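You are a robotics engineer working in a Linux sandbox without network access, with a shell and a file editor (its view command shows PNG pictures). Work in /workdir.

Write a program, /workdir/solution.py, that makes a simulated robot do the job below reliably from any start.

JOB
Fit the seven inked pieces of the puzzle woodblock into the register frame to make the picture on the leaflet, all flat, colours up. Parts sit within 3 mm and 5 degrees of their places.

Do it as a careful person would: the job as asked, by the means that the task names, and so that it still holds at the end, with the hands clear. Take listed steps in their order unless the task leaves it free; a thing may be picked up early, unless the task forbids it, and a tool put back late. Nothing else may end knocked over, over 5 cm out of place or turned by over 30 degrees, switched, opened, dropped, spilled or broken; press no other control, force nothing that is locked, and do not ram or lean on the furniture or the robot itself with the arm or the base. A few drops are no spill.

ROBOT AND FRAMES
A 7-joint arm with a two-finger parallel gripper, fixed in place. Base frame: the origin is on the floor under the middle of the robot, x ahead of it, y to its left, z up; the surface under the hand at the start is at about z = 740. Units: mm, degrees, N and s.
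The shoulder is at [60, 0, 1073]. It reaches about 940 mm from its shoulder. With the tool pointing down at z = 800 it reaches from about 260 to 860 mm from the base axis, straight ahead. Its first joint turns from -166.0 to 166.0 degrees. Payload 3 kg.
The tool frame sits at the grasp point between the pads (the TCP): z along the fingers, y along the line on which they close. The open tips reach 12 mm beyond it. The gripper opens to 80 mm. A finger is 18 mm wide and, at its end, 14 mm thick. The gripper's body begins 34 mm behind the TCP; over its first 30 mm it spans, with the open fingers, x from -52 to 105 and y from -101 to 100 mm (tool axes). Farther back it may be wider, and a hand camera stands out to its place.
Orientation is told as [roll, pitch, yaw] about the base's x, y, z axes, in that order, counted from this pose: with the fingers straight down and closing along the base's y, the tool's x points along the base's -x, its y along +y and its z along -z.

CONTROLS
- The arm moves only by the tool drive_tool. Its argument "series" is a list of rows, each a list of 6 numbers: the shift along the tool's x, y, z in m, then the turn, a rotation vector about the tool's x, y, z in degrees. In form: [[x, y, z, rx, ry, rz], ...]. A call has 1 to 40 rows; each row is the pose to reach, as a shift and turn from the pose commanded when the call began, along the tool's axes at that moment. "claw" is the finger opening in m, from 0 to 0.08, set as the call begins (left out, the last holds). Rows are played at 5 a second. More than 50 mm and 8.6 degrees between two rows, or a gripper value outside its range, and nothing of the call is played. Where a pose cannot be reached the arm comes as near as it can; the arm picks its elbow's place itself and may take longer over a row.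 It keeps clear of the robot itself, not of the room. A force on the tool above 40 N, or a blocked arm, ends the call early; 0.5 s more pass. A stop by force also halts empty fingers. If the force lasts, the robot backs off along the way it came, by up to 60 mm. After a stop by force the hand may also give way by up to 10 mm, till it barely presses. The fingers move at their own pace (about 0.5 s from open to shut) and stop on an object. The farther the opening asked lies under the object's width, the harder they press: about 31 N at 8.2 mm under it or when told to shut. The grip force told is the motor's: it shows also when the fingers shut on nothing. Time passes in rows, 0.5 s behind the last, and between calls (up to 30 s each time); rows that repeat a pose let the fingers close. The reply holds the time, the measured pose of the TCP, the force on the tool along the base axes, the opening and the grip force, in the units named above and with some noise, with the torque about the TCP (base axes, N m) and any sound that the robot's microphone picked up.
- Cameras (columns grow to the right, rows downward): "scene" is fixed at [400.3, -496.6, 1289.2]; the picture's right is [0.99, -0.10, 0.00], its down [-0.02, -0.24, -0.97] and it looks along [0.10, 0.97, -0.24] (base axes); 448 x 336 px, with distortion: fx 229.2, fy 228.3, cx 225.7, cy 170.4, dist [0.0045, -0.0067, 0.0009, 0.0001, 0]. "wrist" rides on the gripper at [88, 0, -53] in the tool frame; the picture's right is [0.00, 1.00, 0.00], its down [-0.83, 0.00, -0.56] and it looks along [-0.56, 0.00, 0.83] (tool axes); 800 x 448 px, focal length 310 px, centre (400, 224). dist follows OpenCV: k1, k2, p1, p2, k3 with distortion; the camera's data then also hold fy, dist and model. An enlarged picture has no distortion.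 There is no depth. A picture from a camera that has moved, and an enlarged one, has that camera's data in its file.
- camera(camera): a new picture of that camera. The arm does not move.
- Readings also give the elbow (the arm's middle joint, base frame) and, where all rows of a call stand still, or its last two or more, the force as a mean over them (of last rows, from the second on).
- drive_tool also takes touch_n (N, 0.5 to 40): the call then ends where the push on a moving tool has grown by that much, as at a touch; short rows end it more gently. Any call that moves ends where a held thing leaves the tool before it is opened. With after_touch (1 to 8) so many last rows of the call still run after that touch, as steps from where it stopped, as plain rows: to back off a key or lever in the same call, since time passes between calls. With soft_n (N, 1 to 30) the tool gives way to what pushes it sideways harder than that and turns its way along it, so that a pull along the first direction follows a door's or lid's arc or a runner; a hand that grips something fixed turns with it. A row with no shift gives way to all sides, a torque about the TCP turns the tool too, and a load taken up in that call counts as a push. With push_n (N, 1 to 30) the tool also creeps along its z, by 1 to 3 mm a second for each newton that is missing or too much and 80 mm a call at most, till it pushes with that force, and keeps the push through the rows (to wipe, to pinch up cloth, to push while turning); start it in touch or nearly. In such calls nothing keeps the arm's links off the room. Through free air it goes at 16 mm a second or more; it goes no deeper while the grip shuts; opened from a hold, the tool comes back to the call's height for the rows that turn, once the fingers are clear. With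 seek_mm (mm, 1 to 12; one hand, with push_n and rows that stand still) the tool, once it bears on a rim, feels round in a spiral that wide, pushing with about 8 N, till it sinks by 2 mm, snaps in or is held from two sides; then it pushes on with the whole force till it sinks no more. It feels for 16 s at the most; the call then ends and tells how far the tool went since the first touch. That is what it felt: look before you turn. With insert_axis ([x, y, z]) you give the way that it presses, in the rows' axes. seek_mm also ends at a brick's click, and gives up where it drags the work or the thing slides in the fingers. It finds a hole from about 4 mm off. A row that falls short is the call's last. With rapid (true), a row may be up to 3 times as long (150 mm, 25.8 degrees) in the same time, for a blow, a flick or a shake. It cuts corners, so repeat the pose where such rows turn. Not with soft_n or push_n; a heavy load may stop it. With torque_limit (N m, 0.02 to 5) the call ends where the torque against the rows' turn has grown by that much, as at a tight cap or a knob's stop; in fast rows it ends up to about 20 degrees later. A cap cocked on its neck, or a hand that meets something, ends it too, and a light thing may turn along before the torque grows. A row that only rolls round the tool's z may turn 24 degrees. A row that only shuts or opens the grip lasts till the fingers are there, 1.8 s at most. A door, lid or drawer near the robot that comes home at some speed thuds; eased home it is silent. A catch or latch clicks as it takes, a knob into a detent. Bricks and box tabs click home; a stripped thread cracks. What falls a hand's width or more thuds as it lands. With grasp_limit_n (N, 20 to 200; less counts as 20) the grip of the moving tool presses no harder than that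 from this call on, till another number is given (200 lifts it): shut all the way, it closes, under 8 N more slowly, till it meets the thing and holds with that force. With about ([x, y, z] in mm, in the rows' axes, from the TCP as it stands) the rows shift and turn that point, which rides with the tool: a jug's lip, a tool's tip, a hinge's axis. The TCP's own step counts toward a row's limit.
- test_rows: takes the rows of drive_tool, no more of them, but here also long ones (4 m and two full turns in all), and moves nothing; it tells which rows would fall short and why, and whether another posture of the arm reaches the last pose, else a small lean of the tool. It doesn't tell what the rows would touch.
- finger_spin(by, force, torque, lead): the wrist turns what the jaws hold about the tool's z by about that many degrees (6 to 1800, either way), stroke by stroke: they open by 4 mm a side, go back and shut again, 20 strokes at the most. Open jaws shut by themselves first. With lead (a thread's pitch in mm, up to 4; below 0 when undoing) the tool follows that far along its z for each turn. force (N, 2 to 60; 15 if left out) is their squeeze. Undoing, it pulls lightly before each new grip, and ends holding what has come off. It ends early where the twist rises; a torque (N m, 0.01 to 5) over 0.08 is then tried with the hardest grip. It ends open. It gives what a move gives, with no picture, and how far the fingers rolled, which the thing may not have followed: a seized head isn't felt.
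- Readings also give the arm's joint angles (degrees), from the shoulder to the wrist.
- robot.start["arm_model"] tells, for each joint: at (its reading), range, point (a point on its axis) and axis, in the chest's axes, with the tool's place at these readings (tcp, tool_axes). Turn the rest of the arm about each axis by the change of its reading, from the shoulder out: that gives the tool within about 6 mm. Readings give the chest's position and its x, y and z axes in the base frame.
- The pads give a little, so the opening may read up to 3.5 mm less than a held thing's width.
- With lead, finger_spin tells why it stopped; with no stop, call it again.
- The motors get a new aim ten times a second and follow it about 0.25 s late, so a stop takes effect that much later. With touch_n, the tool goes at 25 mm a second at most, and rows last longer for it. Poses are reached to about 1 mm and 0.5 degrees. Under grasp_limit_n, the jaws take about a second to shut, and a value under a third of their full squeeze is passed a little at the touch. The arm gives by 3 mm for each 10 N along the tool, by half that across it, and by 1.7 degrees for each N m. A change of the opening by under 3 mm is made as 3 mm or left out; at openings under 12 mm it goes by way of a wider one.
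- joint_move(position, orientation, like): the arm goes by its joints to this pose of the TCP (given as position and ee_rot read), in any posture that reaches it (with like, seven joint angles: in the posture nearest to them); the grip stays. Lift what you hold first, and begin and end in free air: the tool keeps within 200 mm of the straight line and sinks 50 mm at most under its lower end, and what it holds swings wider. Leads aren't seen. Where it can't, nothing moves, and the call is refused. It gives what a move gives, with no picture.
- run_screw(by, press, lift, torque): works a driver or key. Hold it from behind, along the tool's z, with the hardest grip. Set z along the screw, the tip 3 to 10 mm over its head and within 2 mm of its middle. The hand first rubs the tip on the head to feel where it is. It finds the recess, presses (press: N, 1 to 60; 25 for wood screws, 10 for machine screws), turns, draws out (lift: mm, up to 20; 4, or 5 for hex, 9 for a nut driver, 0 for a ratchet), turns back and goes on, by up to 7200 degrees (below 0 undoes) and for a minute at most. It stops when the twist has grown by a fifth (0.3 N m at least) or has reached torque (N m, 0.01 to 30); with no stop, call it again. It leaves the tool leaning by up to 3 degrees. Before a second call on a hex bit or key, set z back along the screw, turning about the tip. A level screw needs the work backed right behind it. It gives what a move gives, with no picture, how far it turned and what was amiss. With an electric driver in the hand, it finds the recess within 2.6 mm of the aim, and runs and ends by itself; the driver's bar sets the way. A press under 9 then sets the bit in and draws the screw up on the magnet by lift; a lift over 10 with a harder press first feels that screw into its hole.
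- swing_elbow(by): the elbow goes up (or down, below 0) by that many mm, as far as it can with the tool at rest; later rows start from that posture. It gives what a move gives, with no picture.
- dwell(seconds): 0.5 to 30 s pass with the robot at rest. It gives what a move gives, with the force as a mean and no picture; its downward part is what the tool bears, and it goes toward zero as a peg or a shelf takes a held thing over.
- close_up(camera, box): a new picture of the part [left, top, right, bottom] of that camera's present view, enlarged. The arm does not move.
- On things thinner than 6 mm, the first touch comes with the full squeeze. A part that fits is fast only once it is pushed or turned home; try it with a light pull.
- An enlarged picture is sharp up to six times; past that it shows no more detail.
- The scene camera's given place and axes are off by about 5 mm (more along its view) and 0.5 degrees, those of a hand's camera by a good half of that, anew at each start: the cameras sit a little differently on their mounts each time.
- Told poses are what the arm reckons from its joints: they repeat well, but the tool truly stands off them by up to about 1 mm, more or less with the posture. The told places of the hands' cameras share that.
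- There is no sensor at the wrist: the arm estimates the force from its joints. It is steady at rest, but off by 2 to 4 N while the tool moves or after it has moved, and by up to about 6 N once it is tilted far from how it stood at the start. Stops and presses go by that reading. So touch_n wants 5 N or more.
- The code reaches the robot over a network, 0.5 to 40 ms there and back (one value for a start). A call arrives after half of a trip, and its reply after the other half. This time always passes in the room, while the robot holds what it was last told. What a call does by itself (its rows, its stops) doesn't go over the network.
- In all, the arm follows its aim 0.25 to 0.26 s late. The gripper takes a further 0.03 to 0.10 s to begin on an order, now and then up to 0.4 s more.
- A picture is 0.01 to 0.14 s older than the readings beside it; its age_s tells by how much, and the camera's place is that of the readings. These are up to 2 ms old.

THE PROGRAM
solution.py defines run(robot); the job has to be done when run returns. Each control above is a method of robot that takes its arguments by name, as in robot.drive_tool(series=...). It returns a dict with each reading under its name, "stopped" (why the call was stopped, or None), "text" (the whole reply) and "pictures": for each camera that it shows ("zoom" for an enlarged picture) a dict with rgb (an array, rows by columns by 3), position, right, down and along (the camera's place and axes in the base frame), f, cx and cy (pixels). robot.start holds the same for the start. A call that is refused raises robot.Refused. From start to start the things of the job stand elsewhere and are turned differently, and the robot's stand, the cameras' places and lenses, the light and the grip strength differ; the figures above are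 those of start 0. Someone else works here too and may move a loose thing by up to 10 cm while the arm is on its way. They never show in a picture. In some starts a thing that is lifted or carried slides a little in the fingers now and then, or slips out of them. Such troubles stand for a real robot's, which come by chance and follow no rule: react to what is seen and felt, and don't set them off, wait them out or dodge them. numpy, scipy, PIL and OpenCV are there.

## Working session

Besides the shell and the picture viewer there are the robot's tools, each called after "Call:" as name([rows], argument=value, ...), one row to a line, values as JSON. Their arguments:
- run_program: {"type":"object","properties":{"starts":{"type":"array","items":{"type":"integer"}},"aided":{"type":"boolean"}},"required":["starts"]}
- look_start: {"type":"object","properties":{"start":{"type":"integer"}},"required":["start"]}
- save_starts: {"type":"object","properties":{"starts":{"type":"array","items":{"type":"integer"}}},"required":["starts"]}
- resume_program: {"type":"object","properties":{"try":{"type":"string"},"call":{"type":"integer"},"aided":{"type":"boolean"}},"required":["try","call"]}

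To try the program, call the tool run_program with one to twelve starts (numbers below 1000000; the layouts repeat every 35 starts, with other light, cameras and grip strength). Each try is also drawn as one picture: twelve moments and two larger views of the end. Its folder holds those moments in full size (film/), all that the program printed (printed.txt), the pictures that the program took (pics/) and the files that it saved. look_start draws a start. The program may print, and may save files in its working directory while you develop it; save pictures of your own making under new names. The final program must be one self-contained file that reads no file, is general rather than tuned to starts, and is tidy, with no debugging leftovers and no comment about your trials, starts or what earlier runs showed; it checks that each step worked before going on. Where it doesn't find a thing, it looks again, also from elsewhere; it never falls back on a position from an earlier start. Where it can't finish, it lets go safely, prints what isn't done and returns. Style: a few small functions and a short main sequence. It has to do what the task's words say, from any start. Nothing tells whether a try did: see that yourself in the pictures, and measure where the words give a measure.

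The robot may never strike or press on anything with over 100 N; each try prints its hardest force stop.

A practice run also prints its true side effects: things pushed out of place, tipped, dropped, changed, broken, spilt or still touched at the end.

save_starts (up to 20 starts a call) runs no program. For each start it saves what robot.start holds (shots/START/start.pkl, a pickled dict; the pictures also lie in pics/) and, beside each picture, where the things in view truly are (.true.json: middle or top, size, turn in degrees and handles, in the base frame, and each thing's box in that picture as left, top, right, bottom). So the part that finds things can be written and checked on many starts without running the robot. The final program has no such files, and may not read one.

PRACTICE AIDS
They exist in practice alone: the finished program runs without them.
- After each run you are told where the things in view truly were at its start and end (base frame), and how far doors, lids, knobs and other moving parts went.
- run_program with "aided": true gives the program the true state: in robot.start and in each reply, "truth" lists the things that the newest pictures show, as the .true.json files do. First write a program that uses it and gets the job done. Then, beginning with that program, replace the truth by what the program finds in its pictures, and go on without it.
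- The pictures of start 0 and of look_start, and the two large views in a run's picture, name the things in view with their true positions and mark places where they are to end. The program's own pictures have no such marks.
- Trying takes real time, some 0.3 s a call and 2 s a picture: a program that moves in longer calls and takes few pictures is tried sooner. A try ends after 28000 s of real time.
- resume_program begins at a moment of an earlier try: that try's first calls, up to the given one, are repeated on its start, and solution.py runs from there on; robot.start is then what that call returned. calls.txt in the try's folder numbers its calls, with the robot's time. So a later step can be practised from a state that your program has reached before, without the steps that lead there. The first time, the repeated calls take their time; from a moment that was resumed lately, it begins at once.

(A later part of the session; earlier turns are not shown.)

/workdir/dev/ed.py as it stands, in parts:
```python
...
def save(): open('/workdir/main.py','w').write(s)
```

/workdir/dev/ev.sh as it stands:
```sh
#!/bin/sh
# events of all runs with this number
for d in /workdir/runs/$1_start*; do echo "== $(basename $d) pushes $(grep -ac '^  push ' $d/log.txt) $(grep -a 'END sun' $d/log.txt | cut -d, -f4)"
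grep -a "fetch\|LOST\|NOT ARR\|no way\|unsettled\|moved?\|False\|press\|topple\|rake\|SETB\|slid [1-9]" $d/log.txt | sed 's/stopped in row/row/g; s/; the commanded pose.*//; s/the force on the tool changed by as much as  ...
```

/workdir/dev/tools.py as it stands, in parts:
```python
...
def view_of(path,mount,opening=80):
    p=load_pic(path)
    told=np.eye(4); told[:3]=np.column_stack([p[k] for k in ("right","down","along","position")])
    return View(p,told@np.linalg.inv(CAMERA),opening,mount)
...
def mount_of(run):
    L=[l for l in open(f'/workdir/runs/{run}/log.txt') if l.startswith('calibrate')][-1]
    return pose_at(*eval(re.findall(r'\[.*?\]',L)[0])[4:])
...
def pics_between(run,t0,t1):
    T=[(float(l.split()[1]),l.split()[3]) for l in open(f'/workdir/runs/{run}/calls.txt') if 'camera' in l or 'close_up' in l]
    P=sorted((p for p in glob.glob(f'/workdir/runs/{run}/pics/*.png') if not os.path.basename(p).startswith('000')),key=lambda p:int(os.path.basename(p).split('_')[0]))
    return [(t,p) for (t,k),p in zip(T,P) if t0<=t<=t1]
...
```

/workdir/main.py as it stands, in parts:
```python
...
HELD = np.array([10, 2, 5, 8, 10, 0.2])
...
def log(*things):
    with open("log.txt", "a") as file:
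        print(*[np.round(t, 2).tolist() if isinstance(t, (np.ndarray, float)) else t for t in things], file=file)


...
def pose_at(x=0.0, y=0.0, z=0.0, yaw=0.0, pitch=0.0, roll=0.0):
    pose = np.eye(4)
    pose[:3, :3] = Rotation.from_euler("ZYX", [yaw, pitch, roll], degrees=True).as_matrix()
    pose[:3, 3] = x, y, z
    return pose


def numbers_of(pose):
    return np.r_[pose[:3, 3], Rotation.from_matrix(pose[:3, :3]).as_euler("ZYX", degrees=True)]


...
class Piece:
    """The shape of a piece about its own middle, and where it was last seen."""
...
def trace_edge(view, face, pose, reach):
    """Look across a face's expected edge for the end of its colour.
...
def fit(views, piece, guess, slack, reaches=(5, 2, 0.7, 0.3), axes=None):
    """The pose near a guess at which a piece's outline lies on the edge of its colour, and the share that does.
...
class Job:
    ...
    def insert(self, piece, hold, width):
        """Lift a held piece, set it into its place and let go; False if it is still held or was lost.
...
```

View /workdir/runs/034_start71/film.png

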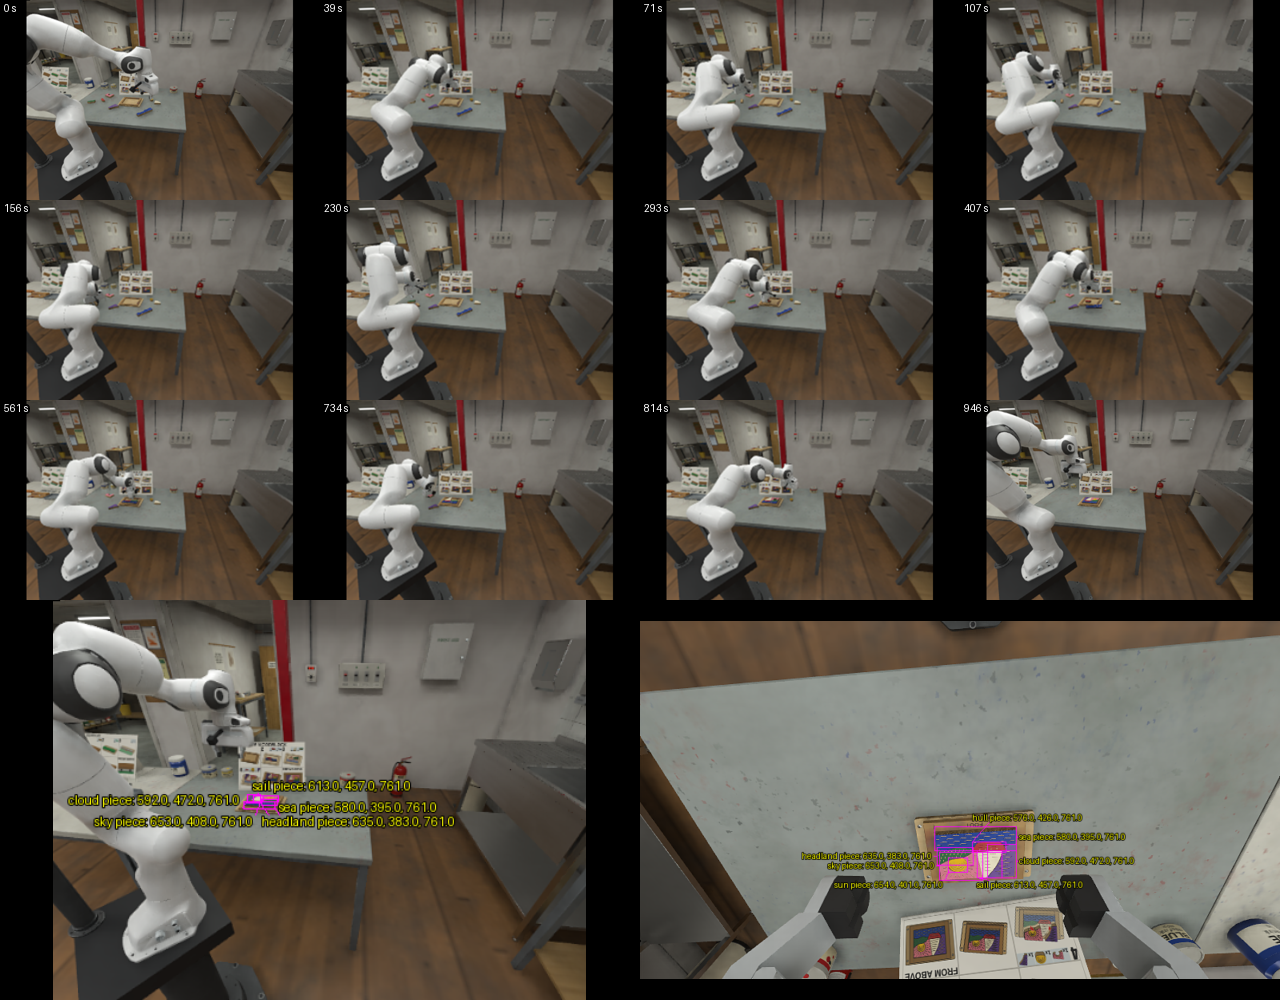

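```bash
cd /workdir && for s in 034_start71 034_start77 031_start5; do echo == $s; grep -a -B12 -A14 "slid [1-9]" runs/$s/log.txt | grep -a "fit sail\|hold\|slid\|take\|lower" | cut -c1-120; done
```

```text
== 034_start71
   fit sail 1 sight 0.73 share 0.97 rms 0.66 shift [-2.99, -0.59, 1.76, -1.12, 1.27, 0.06]
   fit sail 1 sight 0.73 share 0.96 rms 0.66 shift [-3.0, -0.6, 1.76, -1.11, 1.26, 0.07]
   fit sail 1 sight 0.73 share 0.97 rms 0.65 shift [-2.99, -0.59, 1.76, -1.11, 1.26, 0.06]
  hold [3.3, 6.98, 5.3, -178.88, -1.27, -0.09]
   fit sail 1 sight 0.73 share 0.92 rms 0.57 shift [-0.12, -0.39, -0.15, -0.33, 3.53, 0.06]
   fit sail 1 sight 0.73 share 0.94 rms 0.58 shift [-0.12, -0.4, -0.15, -0.32, 3.52, 0.06]
   fit sail 1 sight 0.73 share 0.94 rms 0.59 shift [-0.12, -0.4, -0.15, -0.32, 3.52, 0.06]
   slid 2.06
  hold [3.19, 6.58, 5.46, -178.55, -4.79, -0.18]
   fit sail 1 sight 0.76 share 0.95 rms 0.17 shift [4.1, 0.87, -2.63, 1.61, -1.16, 0.04]
   fit sail 1 sight 0.75 share 0.95 rms 0.18 shift [4.09, 0.87, -2.62, 1.61, -1.16, 0.04]
   fit sail 1 sight 0.75 share 0.95 rms 0.17 shift [4.09, 0.87, -2.62, 1.61, -1.16, 0.04]
   slid 5.89
  hold [7.45, 7.44, 7.83, 179.83, -3.63, -0.12]
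   fit sail 1 sight 0.76 share 0.95 rms 0.18 shift [0.04, 0.14, -0.01, 0.03, 0.08, 0.05]
   fit sail 1 sight 0.76 share 0.95 rms 0.18 shift [0.03, 0.14, -0.01, 0.02, 0.08, 0.05]
   fit sail 1 sight 0.76 share 0.96 rms 0.18 shift [0.03, 0.14, -0.01, 0.02, 0.08, 0.05]
   slid 0.18
   lower [0.28, -0.14, -0.01, 0.19, -0.07, 0.12] [-3.2, 1.8, 1.1]
   lower [0.05, -0.3, 0.59, 0.19, -0.07, 0.12] [-2.5, 1.7, 0.9]
   lower [-0.05, 0.2, 0.25, 0.19, -0.07, 0.12] [-3.5, 0.9, 4.4]
== 034_start77
  take sea True 33.9 34.1 41.9 [-0.65, -0.72, 0.67, 0.12, -0.17, -0.11]
  hold [31.5, 0.44, 4.26, -1.19, 0.07, 0.08]
   slid 1.8
  hold [32.46, 0.81, 5.9, -0.51, 4.44, 0.17]
   slid 0.34
   lower [0.03, 0.04, 0.16, -0.08, -0.14, 0.03] [-1.1, 0.4, 0.9]
   lower [-0.63, -0.09, -0.34, -0.08, -0.14, 0.03] [-0.2, 0.5, -0.3]
   lower [-0.03, -0.09, 0.06, -0.08, -0.14, 0.03] [-0.8, -0.5, 1.1]
== 031_start5
   fit sail 1 sight 0.73 share 0.96 rms 0.65 shift [-2.0, -0.32, 1.91, -0.89, 1.2, 0.06]
   fit sail 1 sight 0.73 share 0.96 rms 0.63 shift [-2.01, -0.32, 1.91, -0.89, 1.2, 0.05]
   fit sail 1 sight 0.76 share 0.98 rms 0.31 shift [-1.05, -0.51, 0.77, 0.31, -0.26, 0.01]
  hold [5.26, 7.12, 6.23, 179.69, 0.26, -0.01]
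   fit sail 1 sight 0.73 share 0.96 rms 0.65 shift [-0.88, -0.03, 0.88, -1.06, 1.45, 0.06]
   fit sail 1 sight 0.73 share 0.96 rms 0.68 shift [-0.89, -0.03, 0.89, -1.06, 1.45, 0.06]
   fit sail 1 sight 0.73 share 0.96 rms 0.62 shift [-0.9, -0.02, 0.89, -1.08, 1.44, 0.06]
   slid 2.29
  hold [4.37, 7.08, 5.36, -179.25, -1.19, -0.09]
   fit sail 1 sight 0.73 share 0.97 rms 0.63 shift [-0.17, -0.08, 0.07, 0.08, 0.0, 0.06]
   fit sail 1 sight 0.73 share 0.97 rms 0.63 shift [-0.18, -0.08, 0.07, 0.08, 0.01, 0.06]
   fit sail 1 sight 0.73 share 0.97 rms 0.62 shift [-0.18, -0.07, 0.08, 0.07, 0.01, 0.06]
   slid 0.22
   lower [-0.24, 0.16, 0.43, -0.04, 0.19, -0.11] [-0.7, 0.2, -0.9]
   lower [0.66, 0.39, 0.23, -0.04, 0.19, -0.11] [0.6, 0.4, -1.4]
   lower [0.16, -0.11, 0.13, -0.04, 0.19, -0.11] [0.1, -0.3, -0.6]
```

Call:
run_program(starts=[82,83,84,85,86,87,88,89,90,91,92,93])

```text
start 82: the program ran to its end; ended at 597 s after 384 calls; force stops 0; side effects: none; picture: runs/035_start82/film.png
truly, at the start (base frame, mm): sea piece middle [452.0, -321.0, 752.0], turned -141.0 degrees; hull piece middle [783.0, -65.0, 752.0], turned -95.0 degrees; sail piece middle [637.0, -315.0, 752.0], turned -13.0 degrees; headland piece middle [788.0, 138.0, 752.0], turned -104.0 degrees; sun piece middle [759.0, -282.0, 752.0], turned -15.0 degrees; sky piece middle [483.0, 141.0, 752.0], turned -148.0 degrees; cloud piece middle [460.0, 302.0, 752.0], turned -26.0 degrees
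truly, at the end (base frame, mm): sea piece middle [578.0, -92.0, 761.0], turned -97.0 degrees; hull piece middle [598.0, -68.0, 761.0], turned -97.0 degrees; sail piece middle [646.0, -72.0, 761.0], turned -96.0 degrees; headland piece middle [608.0, -141.0, 761.0], turned -96.0 degrees; sun piece middle [634.0, -142.0, 761.0], turned -95.0 degrees; sky piece middle [640.0, -135.0, 761.0], turned -96.0 degrees; cloud piece middle [642.0, -47.0, 761.0], turned -97.0 degrees
All seven pieces are in place.

start 83: the program ran to its end; ended at 465 s after 299 calls; force stops 0; side effects: none; picture: runs/035_start83/film.png
truly, at the start (base frame, mm): sea piece middle [716.0, -165.0, 752.0], turned 38.0 degrees; hull piece middle [485.0, 108.0, 752.0], turned -2.0 degrees; sail piece middle [437.0, -2.0, 752.0], turned 30.0 degrees; headland piece middle [618.0, 240.0, 752.0], turned 168.0 degrees; sun piece middle [553.0, -226.0, 752.0], turned 44.0 degrees; sky piece middle [637.0, 384.0, 752.0], turned 138.0 degrees; cloud piece middle [893.0, 274.0, 752.0], turned -46.0 degrees
truly, at the end (base frame, mm): sea piece middle [601.0, 18.0, 761.0], turned -93.0 degrees; hull piece middle [620.0, 44.0, 761.0], turned -94.0 degrees; sail piece middle [667.0, 41.0, 761.0], turned -94.0 degrees; headland piece middle [634.0, -29.0, 761.0], turned -94.0 degrees; sun piece middle [660.0, -29.0, 761.0], turned -93.0 degrees; sky piece middle [664.0, -22.0, 761.0], turned -94.0 degrees; cloud piece middle [662.0, 66.0, 761.0], turned -94.0 degrees
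All seven pieces are in place.

start 84: the program ran to its end; ended at 626 s after 390 calls; force stops 0; side effects: none; picture: runs/035_start84/film.png
truly, at the start (base frame, mm): sea piece middle [716.0, 84.0, 752.0], turned -80.0 degrees; hull piece middle [584.0, 574.0, 752.0], turned 49.0 degrees; sail piece middle [416.0, 241.0, 752.0], turned 84.0 degrees; headland piece middle [467.0, 649.0, 752.0], turned 2.0 degrees; sun piece middle [555.0, 185.0, 752.0], turned 23.0 degrees; sky piece middle [176.0, 620.0, 752.0], turned -100.0 degrees; cloud piece middle [429.0, 791.0, 752.0], turned 163.0 degrees
truly, at the end (base frame, mm): sea piece middle [521.0, 364.0, 761.0], turned -45.0 degrees; hull piece middle [514.0, 395.0, 761.0], turned -45.0 degrees; sail piece middle [547.0, 429.0, 761.0], turned -45.0 degrees; headland piece middle [577.0, 358.0, 761.0], turned -45.0 degrees; sun piece middle [595.0, 377.0, 761.0], turned -44.0 degrees; sky piece middle [593.0, 384.0, 761.0], turned -45.0 degrees; cloud piece middle [525.0, 441.0, 761.0], turned -46.0 degrees
All seven pieces are in place.

start 85: the program ran to its end; ended at 554 s after 352 calls; force stops 0; side effects: none; picture: runs/035_start85/film.png
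truly, at the start (base frame, mm): sea piece middle [703.0, 280.0, 752.0], turned 135.0 degrees; hull piece middle [383.0, 352.0, 752.0], turned 139.0 degrees; sail piece middle [744.0, 406.0, 752.0], turned 174.0 degrees; headland piece middle [335.0, 472.0, 752.0], turned -60.0 degrees; sun piece middle [685.0, 151.0, 752.0], turned 116.0 degrees; sky piece middle [440.0, 641.0, 752.0], turned 69.0 degrees; cloud piece middle [259.0, 620.0, 752.0], turned -1.0 degrees
truly, at the end (base frame, mm): sea piece middle [506.0, 407.0, 761.0], turned -48.0 degrees; hull piece middle [501.0, 439.0, 761.0], turned -48.0 degrees; sail piece middle [535.0, 472.0, 761.0], turned -48.0 degrees; headland piece middle [562.0, 398.0, 761.0], turned -48.0 degrees; sun piece middle [579.0, 418.0, 761.0], turned -48.0 degrees; sky piece middle [578.0, 426.0, 761.0], turned -48.0 degrees; cloud piece middle [514.0, 486.0, 761.0], turned -47.0 degrees
All seven pieces are in place.

start 86: the program ran to its end; ended at 571 s after 355 calls; force stops 0; side effects: none; picture: runs/035_start86/film.png
truly, at the start (base frame, mm): sea piece middle [654.0, 294.0, 752.0], turned 23.0 degrees; hull piece middle [304.0, 549.0, 752.0], turned -56.0 degrees; sail piece middle [363.0, 362.0, 752.0], turned -90.0 degrees; headland piece middle [432.0, 629.0, 752.0], turned -111.0 degrees; sun piece middle [647.0, 487.0, 752.0], turned 90.0 degrees; sky piece middle [365.0, 702.0, 752.0], turned -143.0 degrees; cloud piece middle [471.0, 781.0, 752.0], turned 162.0 degrees
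truly, at the end (base frame, mm): sea piece middle [479.0, 410.0, 761.0], turned -47.0 degrees; hull piece middle [473.0, 441.0, 761.0], turned -46.0 degrees; sail piece middle [507.0, 475.0, 761.0], turned -46.0 degrees; headland piece middle [535.0, 402.0, 761.0], turned -47.0 degrees; sun piece middle [554.0, 421.0, 761.0], turned -45.0 degrees; sky piece middle [552.0, 429.0, 761.0], turned -47.0 degrees; cloud piece middle [485.0, 487.0, 761.0], turned -47.0 degrees
All seven pieces are in place.

start 87: the program ran to its end; ended at 554 s after 354 calls; force stops 0; side effects: none; picture: runs/035_start87/film.png
truly, at the start (base frame, mm): sea piece middle [506.0, -275.0, 752.0], turned 176.0 degrees; hull piece middle [697.0, 167.0, 752.0], turned -96.0 degrees; sail piece middle [440.0, -56.0, 752.0], turned -134.0 degrees; headland piece middle [696.0, 262.0, 752.0], turned -130.0 degrees; sun piece middle [686.0, -240.0, 752.0], turned -142.0 degrees; sky piece middle [535.0, 288.0, 752.0], turned -62.0 degrees; cloud piece middle [620.0, 424.0, 752.0], turned 68.0 degrees
truly, at the end (base frame, mm): sea piece middle [581.0, -7.0, 761.0], turned -91.0 degrees; hull piece middle [599.0, 19.0, 761.0], turned -91.0 degrees; sail piece middle [647.0, 19.0, 761.0], turned -91.0 degrees; headland piece middle [616.0, -53.0, 761.0], turned -92.0 degrees; sun piece middle [642.0, -50.0, 761.0], turned -91.0 degrees; sky piece middle [646.0, -44.0, 761.0], turned -91.0 degrees; cloud piece middle [639.0, 44.0, 761.0], turned -91.0 degrees
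All seven pieces are in place.

start 88: the program ran to its end; ended at 498 s after 323 calls; force stops 0; side effects: none; picture: runs/035_start88/film.png
truly, at the start (base frame, mm): sea piece middle [567.0, -145.0, 752.0], turned -19.0 degrees; hull piece middle [433.0, 306.0, 752.0], turned 26.0 degrees; sail piece middle [775.0, -155.0, 752.0], turned -136.0 degrees; headland piece middle [614.0, 351.0, 752.0], turned -101.0 degrees; sun piece middle [573.0, -235.0, 752.0], turned 91.0 degrees; sky piece middle [639.0, 232.0, 752.0], turned -6.0 degrees; cloud piece middle [418.0, 146.0, 752.0], turned -27.0 degrees
truly, at the end (base frame, mm): sea piece middle [592.0, 18.0, 761.0], turned -85.0 degrees; hull piece middle [607.0, 46.0, 761.0], turned -85.0 degrees; sail piece middle [654.0, 51.0, 761.0], turned -84.0 degrees; headland piece middle [631.0, -23.0, 761.0], turned -84.0 degrees; sun piece middle [658.0, -19.0, 761.0], turned -84.0 degrees; sky piece middle [661.0, -12.0, 761.0], turned -85.0 degrees; cloud piece middle [646.0, 74.0, 761.0], turned -85.0 degrees
All seven pieces are in place.

start 89: the program ran to its end; ended at 571 s after 359 calls; force stops 0; side effects: none; picture: runs/035_start89/film.png
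truly, at the start (base frame, mm): sea piece middle [568.0, 79.0, 752.0], turned 80.0 degrees; hull piece middle [657.0, 491.0, 752.0], turned 127.0 degrees; sail piece middle [725.0, 342.0, 752.0], turned 85.0 degrees; headland piece middle [384.0, 626.0, 752.0], turned 148.0 degrees; sun piece middle [843.0, 209.0, 752.0], turned 95.0 degrees; sky piece middle [310.0, 402.0, 752.0], turned 61.0 degrees; cloud piece middle [146.0, 575.0, 752.0], turned -57.0 degrees
truly, at the end (base frame, mm): sea piece middle [499.0, 410.0, 761.0], turned -42.0 degrees; hull piece middle [491.0, 441.0, 761.0], turned -42.0 degrees; sail piece middle [522.0, 477.0, 761.0], turned -41.0 degrees; headland piece middle [556.0, 407.0, 761.0], turned -41.0 degrees; sun piece middle [573.0, 428.0, 761.0], turned -40.0 degrees; sky piece middle [570.0, 435.0, 761.0], turned -41.0 degrees; cloud piece middle [499.0, 487.0, 761.0], turned -41.0 degrees
All seven pieces are in place.

start 90: the program ran to its end; ended at 631 s after 390 calls; force stops 0; side effects: none; picture: runs/035_start90/film.png
truly, at the start (base frame, mm): sea piece middle [510.0, -42.0, 752.0], turned 96.0 degrees; hull piece middle [442.0, 148.0, 752.0], turned 26.0 degrees; sail piece middle [825.0, -15.0, 752.0], turned 157.0 degrees; headland piece middle [505.0, 391.0, 752.0], turned -50.0 degrees; sun piece middle [786.0, 100.0, 752.0], turned -172.0 degrees; sky piece middle [681.0, 536.0, 752.0], turned -170.0 degrees; cloud piece middle [525.0, 583.0, 752.0], turned -144.0 degrees
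truly, at the end (base frame, mm): sea piece middle [582.0, 191.0, 761.0], turned -86.0 degrees; hull piece middle [598.0, 219.0, 761.0], turned -86.0 degrees; sail piece middle [645.0, 223.0, 761.0], turned -86.0 degrees; headland piece middle [621.0, 149.0, 761.0], turned -87.0 degrees; sun piece middle [647.0, 153.0, 761.0], turned -86.0 degrees; sky piece middle [651.0, 160.0, 761.0], turned -86.0 degrees; cloud piece middle [637.0, 247.0, 761.0], turned -86.0 degrees
All seven pieces are in place.

start 91: the program ran to its end; ended at 529 s after 328 calls; force stops 0; side effects: none; picture: runs/035_start91/film.png
truly, at the start (base frame, mm): sea piece middle [692.0, -264.0, 752.0], turned -128.0 degrees; hull piece middle [612.0, 122.0, 752.0], turned -160.0 degrees; sail piece middle [536.0, -366.0, 752.0], turned -171.0 degrees; headland piece middle [393.0, 37.0, 752.0], turned 136.0 degrees; sun piece middle [580.0, -474.0, 752.0], turned -49.0 degrees; sky piece middle [731.0, 70.0, 752.0], turned -79.0 degrees; cloud piece middle [861.0, 156.0, 752.0], turned 11.0 degrees
truly, at the end (base frame, mm): sea piece middle [542.0, -100.0, 761.0], turned -96.0 degrees; hull piece middle [563.0, -76.0, 761.0], turned -97.0 degrees; sail piece middle [611.0, -80.0, 761.0], turned -96.0 degrees; headland piece middle [573.0, -149.0, 761.0], turned -96.0 degrees; sun piece middle [599.0, -150.0, 761.0], turned -95.0 degrees; sky piece middle [603.0, -144.0, 761.0], turned -96.0 degrees; cloud piece middle [605.0, -56.0, 761.0], turned -96.0 degrees
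All seven pieces are in place.

start 92: the program ran to its end; ended at 559 s after 350 calls; force stops 0; side effects: none; picture: runs/035_start92/film.png
truly, at the start (base frame, mm): sea piece middle [431.0, 73.0, 752.0], turned 112.0 degrees; hull piece middle [765.0, 116.0, 752.0], turned -121.0 degrees; sail piece middle [769.0, 29.0, 752.0], turned 95.0 degrees; headland piece middle [569.0, 519.0, 752.0], turned -6.0 degrees; sun piece middle [795.0, -167.0, 752.0], turned 73.0 degrees; sky piece middle [671.0, 361.0, 752.0], turned 23.0 degrees; cloud piece middle [758.0, 242.0, 752.0], turned -14.0 degrees
truly, at the end (base frame, mm): sea piece middle [574.0, 118.0, 761.0], turned -84.0 degrees; hull piece middle [589.0, 146.0, 761.0], turned -84.0 degrees; sail piece middle [636.0, 153.0, 761.0], turned -84.0 degrees; headland piece middle [614.0, 77.0, 761.0], turned -83.0 degrees; sun piece middle [640.0, 82.0, 761.0], turned -85.0 degrees; sky piece middle [644.0, 89.0, 761.0], turned -83.0 degrees; cloud piece middle [627.0, 176.0, 761.0], turned -83.0 degrees
All seven pieces are in place.

start 93: the program ran to its end; ended at 555 s after 344 calls; force stops 0; side effects: none; picture: runs/035_start93/film.png
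truly, at the start (base frame, mm): sea piece middle [747.0, 232.0, 752.0], turned 164.0 degrees; hull piece middle [414.0, 379.0, 752.0], turned 94.0 degrees; sail piece middle [790.0, 383.0, 752.0], turned -55.0 degrees; headland piece middle [497.0, 636.0, 752.0], turned -173.0 degrees; sun piece middle [470.0, 280.0, 752.0], turned 8.0 degrees; sky piece middle [347.0, 736.0, 752.0], turned 165.0 degrees; cloud piece middle [358.0, 534.0, 752.0], turned -21.0 degrees
truly, at the end (base frame, mm): sea piece middle [541.0, 403.0, 761.0], turned -49.0 degrees; hull piece middle [537.0, 434.0, 761.0], turned -49.0 degrees; sail piece middle [572.0, 467.0, 761.0], turned -48.0 degrees; headland piece middle [597.0, 393.0, 761.0], turned -49.0 degrees; sun piece middle [616.0, 412.0, 761.0], turned -49.0 degrees; sky piece middle [615.0, 420.0, 761.0], turned -49.0 degrees; cloud piece middle [551.0, 480.0, 761.0], turned -49.0 degrees
All seven pieces are in place.
```

```bash
cd /workdir && dev/ev.sh 035 100 | grep -av "  NA .*row.*: S\?L\?I\?P\?$\|fetch.*1.0 -> 1.0" | sed 's/\(\.[0-9]\)[0-9]*/\1/g; s/,//g'; cat > /tmp/a.py <<'E'
import sys; sys.path.insert(0,'/workdir/dev')
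from tools import *
def plog(*a): print(*[np.round(t, 2).tolist() if isinstance(t, (np.ndarray, float)) else t for t in a])
main.log=lambda *a:None
run='034_start71'; p=Piece('sail'); tiles=[]
L=[l for l in open(f'/workdir/runs/{run}/log.txt',errors='ignore') if l.startswith('LOCATED sail')]
t1=float(L[-1].split()[-1]); t0=float(L[-2].split()[-1])
for t,path in pics_between(run,t0+10,t1-10):
    if 'zoom' not in path: continue
    v=view_of(path,mount_of(run),70)
    hold=pose_at(4.78,7.11,6.12,180)
    guess=v.hand@pose_at(-2,0,-2.5)@np.linalg.inv(hold)
    im=np.clip(np.nan_to_num(v.rgb)*1.4,0,255).astype(np.uint8).copy()
    pose,share=fit([v],p,guess,HELD,(6,3,1.5,.7,.3),hold)
    plog(t,share,numbers_of(np.linalg.inv(pose)@v.hand))
    px,ac,ins,found=trace_edge(v,p.front,pose,1.5)
    for q in px[found]: cv2.circle(im,tuple(np.int32(q*16)),24,(255,0,0),-1,cv2.LINE_AA,4)
    tiles.append(cv2.resize(im,(800,448),interpolation=cv2.INTER_AREA))
tiles=(tiles+[tiles[0]*0]*4)[:4]
Image.fromarray(np.vstack([np.hstack(tiles[i:i+2]) for i in (0,2)])).save('/workdir/dev/v.png')
E
python3 /tmp/a.py
```

```text
== 035_start82 pushes 3  1.2
  moved? 0.0
  LOST headland [782.2 142.6 798.2] 233.0
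  LOST cloud [552.0 229.0 807.9] 508.8
== 035_start83 pushes 1  0.2
  moved? 0.0
== 035_start84 pushes 3  0.6
  NA [543.8 337.3 775.5 -46.6 0.2 0.0] [0.4 -0.2 3.6 0.0 0.1 -0.3] row 14: TOUCH
SETBACK sea
  take headland False 0.0 28.8 25.8 [-0.0 0.2 0.1 -0.1 -0.2 0.1]
== 035_start85 pushes 4  -0.7
  moved? 0.0
   slid 2.4
  LOST cloud [529.8 511.9 810.4] 519.1
== 035_start86 pushes 4  1.9
   slid 2.9
   slid 2.6
== 035_start87 pushes 3  -0.0
  LOST sun [664.0 -144.7 809.6] 400.6
   slid 1.5
   slid 1.1
== 035_start88 pushes 2  0.9
  LOST hull [564.4 138.6 806.6] 69.8
   slid 4.4
== 035_start89 pushes 3  0.9
== 035_start90 pushes 2  -0.3
  LOST sea [508.5 -7.5 795.0] 131.5
  LOST sky [652.7 378.6 807.0] 399.4
  LOST cloud [651.6 313.5 807.4] 532.6
== 035_start91 pushes 2  0.9
  moved? 0.0
== 035_start92 pushes 2  -1.6
  moved? 0.0
  NA [667.7 386.3 767.1 202.8 0.0 0.0] [0.2 0.2 5.7 0.1 0.0 -0.1] row 6: TOUCH
SETBACK sky
== 035_start93 pushes 4  -0.2
672.3 0.94 [0.97, 7.16, 7.04, -178.91, -1.23, -0.07]
680.9 0.91 [1.14, 6.97, 7.7, -178.53, -4.75, -0.15]
691.6 0.89 [5.56, 7.7, 9.98, 179.94, -3.54, -0.04]
700.0 0.91 [5.47, 7.67, 9.94, 179.96, -3.58, -0.04]
```

View /workdir/dev/v.png

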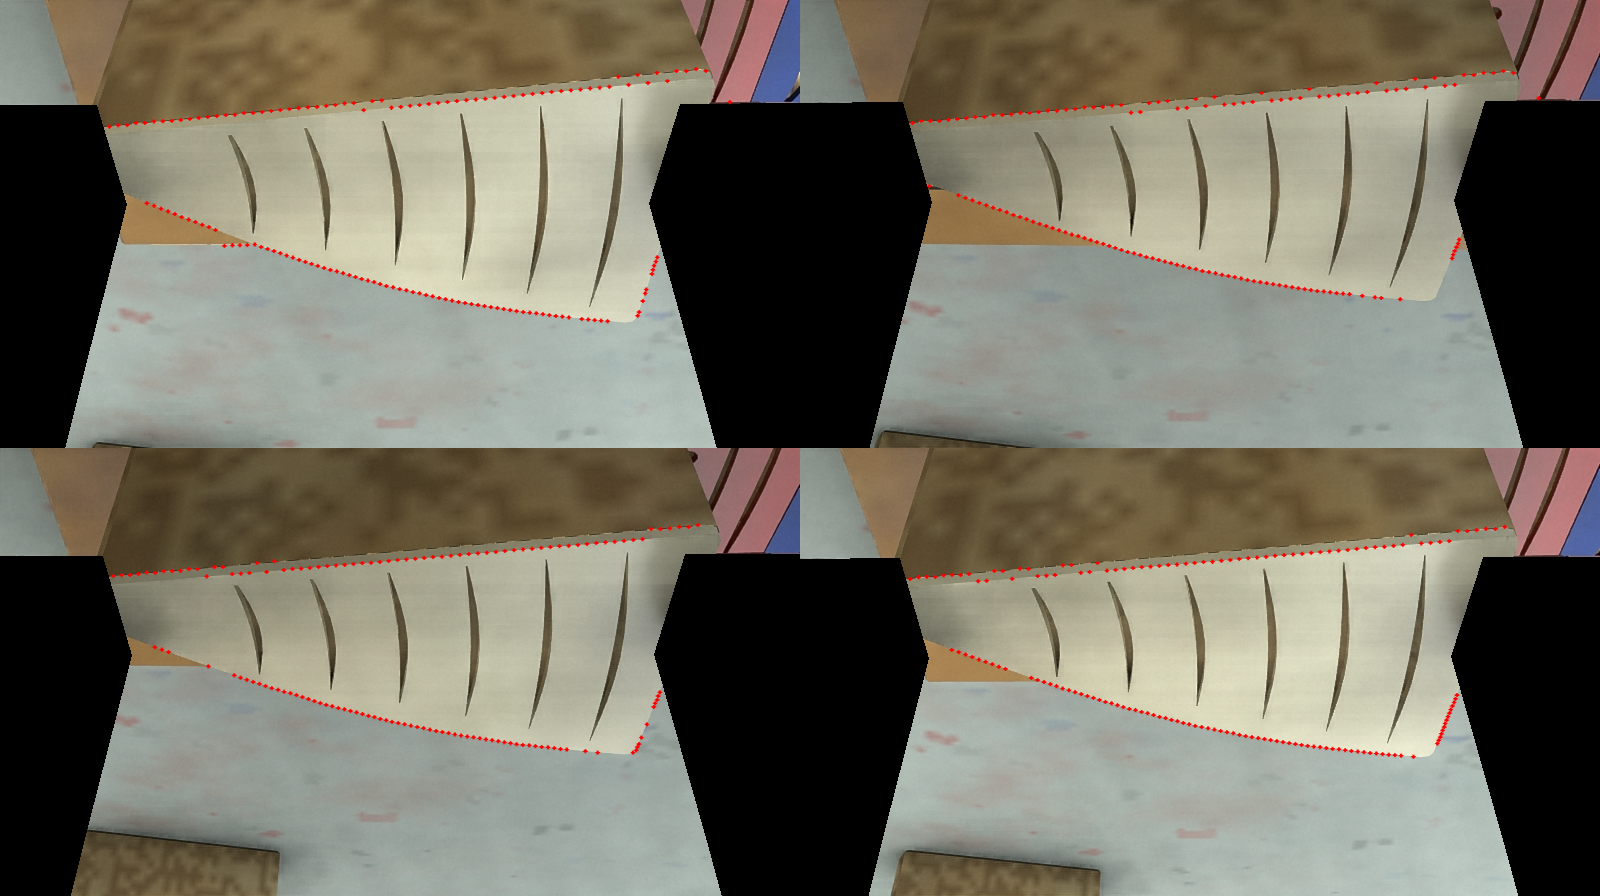

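```bash
cd /workdir && awk '/take sea/{f=1} f' runs/035_start84/log.txt | grep -av "search\|   fit [hc]\|   fit s[aku]" | sed 's/stopped in row/row/; s/the force on the tool changed by as much as was asked/TOUCH/; s/; the commanded pose.*(the/ /' | cut -c1-150 | head -48; echo; awk '/LOCATED sky/{f=1} f' runs/035_start92/log.txt | grep -av "search\|   fit [hc]\|   fit s[aeu]" | cut -c1-150 | head -32
```

```text
  take sea True 34.1 34.1 35.0 [-0.6, 0.35, 0.05, -0.0, 0.07, -0.22]
   fit sea 1 sight 0.5 share 1.0 rms 0.22 shift [-0.62, -0.34, 0.57, 1.54, -0.26, -0.03]
   fit sea 1 sight 0.5 share 1.0 rms 0.22 shift [-0.62, -0.34, 0.57, 1.54, -0.26, -0.03]
   fit sea 1 sight 0.5 share 1.0 rms 0.23 shift [-0.62, -0.34, 0.57, 1.54, -0.26, -0.03]
  hold [31.21, 0.82, 3.42, -1.54, 0.26, 0.02]
  shift 769.1 [0.2, -2.13] 2.01
   settled 5 [0.16, 0.08, 0.3, -0.13, -0.16, -0.02]
   fit sea 1 sight 0.51 share 1.0 rms 0.31 shift [-0.34, -0.04, -0.49, -0.07, 0.05, -0.05]
   fit sea 1 sight 0.51 share 1.0 rms 0.3 shift [-0.34, -0.04, -0.5, -0.07, 0.05, -0.05]
   fit sea 1 sight 0.51 share 1.0 rms 0.3 shift [-0.34, -0.04, -0.5, -0.07, 0.05, -0.05]
   slid 0.39
   lower [0.36, 0.38, 0.4, -0.13, -0.16, -0.02] [0.4, -0.3, 0.1]
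   lower [-0.21, -0.36, -0.2, -0.13, -0.16, -0.02] [0.5, -0.7, 0.4]
  NOT ARRIVED [543.81, 337.36, 775.5, -46.67, 0.26, 0.02] [0.49, -0.26, 3.6, 0.07, 0.14, -0.32] row 14: TOUCH; the commanded pose now lies on the row'
   lower [0.49, -0.26, 3.6, 0.07, 0.14, -0.32] [0.8, -0.5, 1.5]
   fit sea 1 sight 1.0 share 1.0 rms 0.17 shift [-1.53, 0.96, -1.47, 0.7, -0.31, 0.45]
   fit sea 1 sight 1.0 share 1.0 rms 0.19 shift [-0.1, 0.03, -0.09, -0.05, -0.02, 0.01]
SETBACK sea
   fit sea 1 sight 1.0 share 1.0 rms 0.18 shift [0.24, 0.25, 0.06, 0.06, -0.28, 0.12]
   fit sea 1 sight 1.0 share 1.0 rms 0.19 shift [-0.05, 0.03, 0.03, -0.04, -0.02, 0.01]
LOCATED sea [711.51, 80.94, 763.13, -79.02, 0.0, 0.02] offset [331.24, -60.56, -8.95, -33.9, 0.0, 0.02] t 193.9
   fit sea 1 sight 0.77 share 1.0 rms 0.34 shift [0.51, -0.24, 0.02, 0.06, -0.02, -0.09]
   settled 0 [0.45, 0.09, -0.2, -0.04, 0.09, -0.12]
  take sea True 34.1 34.1 35.1 [0.64, 0.21, -0.2, -0.04, 0.09, -0.12]
   fit sea 1 sight 0.51 share 1.0 rms 0.24 shift [-0.81, 0.04, 0.56, 1.49, -0.3, 0.0]
   fit sea 1 sight 0.51 share 1.0 rms 0.25 shift [-0.8, 0.04, 0.55, 1.49, -0.3, 0.0]
   fit sea 1 sight 0.51 share 1.0 rms 0.25 shift [-0.8, 0.04, 0.56, 1.49, -0.3, 0.0]
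  hold [31.38, 0.44, 3.44, -1.49, 0.3, -0.01]
  shift 769.1 [0.0, -2.6] 2.54
   settled 1 [-0.12, 0.16, -0.12, 0.11, -0.1, 0.11]
   fit sea 1 sight 0.5 share 1.0 rms 0.26 shift [0.04, -0.44, 0.11, -0.1, 0.09, -0.01]
   fit sea 1 sight 0.5 share 1.0 rms 0.25 shift [0.04, -0.44, 0.11, -0.1, 0.09, -0.01]
   fit sea 1 sight 0.5 share 1.0 rms 0.25 shift [0.04, -0.44, 0.11, -0.1, 0.09, -0.01]
   slid 0.53
   lower [0.08, 0.06, 0.28, 0.01, -0.1, 0.11] [0.8, 0.8, 1.1]
   lower [-0.3, 0.19, 0.18, 0.11, -0.1, 0.11] [0.1, -0.7, 0.8]
   lower [0.7, 0.69, 0.28, 0.01, -0.1, 0.11] [0.4, -0.4, 0.6]
   fit sea 2 sight 1.0 share 1.0 rms 0.37 shift [0.68, 0.79, 0.09, -0.16, 0.04, 0.1]
   fit sea 2 sight 1.0 share 1.0 rms 0.36 shift [-0.02, 0.02, 0.06, -0.01, 0.03, 0.04]
LOCATED sea [521.37, 359.21, 772.16, -45.29, 0.05, 0.0] offset [-0.11, 1.04, 0.08, -0.17, 0.05, 0.0] t 237.7
LOCATED headland [471.63, 643.62, 763.18, 1.53, 0.01, 0.02] offset [-283.33, 131.67, -8.9, 46.66, 0.01, 0.02] t 243.3
   settled 1 [0.29, 0.33, 0.3, -0.19, -0.27, 0.1]
  take headland False 0.0 28.8 25.8 [-0.01, 0.23, 0.1, -0.19, -0.27, 0.1]
LOCATED headland [389.34, 605.51, 762.93, -3.53, -0.01, 0.01] offset [-314.38, 46.47, -9.14, 41.6, -0.01, 0.01] t 263.0
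  ELBOW [253.8, 206.1, 1236.1] [380.71, 603.75, 814.93, 182.47, 0.01, -0.01]
   settled 1 [0.05, 0.47, -0.05, 0.04, -0.06, -0.0]
  take headland True 27.7 28.8 34.8 [-0.14, 0.27, 0.05, 0.04, -0.06, -0.0]
  hold [-9.74, -2.13, 6.19, -173.71, -0.16, -0.11]

LOCATED sky [663.15, 368.84, 763.47, 22.79, -0.02, 0.01] offset [-271.85, 39.55, -8.65, 106.38, -0.02, 0.01] t 330.3
  ELBOW [344.0, 96.0, 1203.0] [667.3, 386.0, 812.47, 202.79, 0.02, -0.01]
   fit sky 1 sight 0.9 share 1.0 rms 0.3 shift [0.45, 0.34, 0.13, 0.05, -0.04, 0.05]
   settled 1 [-0.42, 0.27, -0.12, -0.04, -0.08, -0.06]
  take sky True 21.7 22.4 38.2 [-0.34, 0.25, 0.58, -0.04, 0.02, -0.06]
   fit sky 1 sight 0.4 share 0.7 rms 0.98 shift [-0.36, 0.2, -3.39, 0.44, -3.54, 0.13]
  hold [9.92, 14.42, 7.36, 179.55, 3.54, -0.16]
  shift 769.1 [1.07, 3.0] 2.06
   settled 0 [-0.11, 0.0, 0.02, 0.24, -0.24, -0.14]
   fit sky 1 sight 0.5 share 0.62 rms 0.57 shift [0.23, -0.0, 0.39, -0.12, 0.95, 0.1]
   fit sky 1 sight 0.5 share 0.62 rms 0.57 shift [0.23, -0.0, 0.39, -0.12, 0.95, 0.1]
   fit sky 1 sight 0.5 share 0.62 rms 0.55 shift [0.23, -0.0, 0.39, -0.13, 0.95, 0.09]
  NOT ARRIVED [667.75, 386.37, 767.1, 202.84, 0.0, 0.0] [0.25, 0.23, 5.7, 0.16, 0.0, -0.1] stopped in row 6: the force on the tool changed by as much 
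   fit sky 1 sight 1.0 share 1.0 rms 0.41 shift [-0.82, -0.18, -4.52, -0.04, 0.45, 0.2]
   fit sky 1 sight 1.0 share 1.0 rms 0.54 shift [0.35, 0.34, 0.31, -0.03, -0.01, 0.01]
SETBACK sky
   fit sky 1 sight 1.0 share 1.0 rms 0.37 shift [-0.52, -0.63, 0.93, -0.0, 0.36, 0.08]
   fit sky 1 sight 1.0 share 1.0 rms 0.58 shift [0.4, 0.35, 0.35, -0.03, -0.02, 0.01]
LOCATED sky [663.31, 369.3, 763.45, 22.9, -0.02, 0.0] offset [-272.28, 39.77, -8.67, 106.49, -0.02, 0.0] t 392.9
   fit sky 1 sight 0.89 share 1.0 rms 0.36 shift [0.32, 0.08, 0.1, 0.03, -0.03, 0.04]
   settled 0 [0.37, -0.05, -0.27, 0.17, -0.26, 0.02]
  take sky True 21.7 22.4 38.2 [0.35, 0.74, -0.07, 0.17, -0.26, 0.02]
   fit sky 1 sight 0.41 share 0.97 rms 0.32 shift [0.39, -0.21, -0.16, 0.59, 0.26, 0.02]
   fit sky 1 sight 0.41 share 0.97 rms 0.33 shift [0.39, -0.21, -0.16, 0.59, 0.26, 0.02]
   fit sky 1 sight 0.41 share 0.98 rms 0.33 shift [0.39, -0.21, -0.15, 0.59, 0.26, 0.02]
  hold [10.87, 14.01, 4.15, 179.41, -0.26, -0.02]
  shift 769.1 [1.43, 4.63] 2.51
   settled 4 [-0.07, 0.27, -0.27, 0.18, 0.16, -0.08]
   fit sky 1 sight 0.43 share 0.98 rms 0.29 shift [0.13, 0.44, 0.23, -0.03, 0.01, 0.04]
   fit sky 1 sight 0.44 share 0.98 rms 0.29 shift [0.13, 0.44, 0.23, -0.03, 0.01, 0.04]
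   fit sky 1 sight 0.43 share 0.98 rms 0.29 shift [0.13, 0.44, 0.23, -0.03, 0.01, 0.04]
   slid 0.47
```

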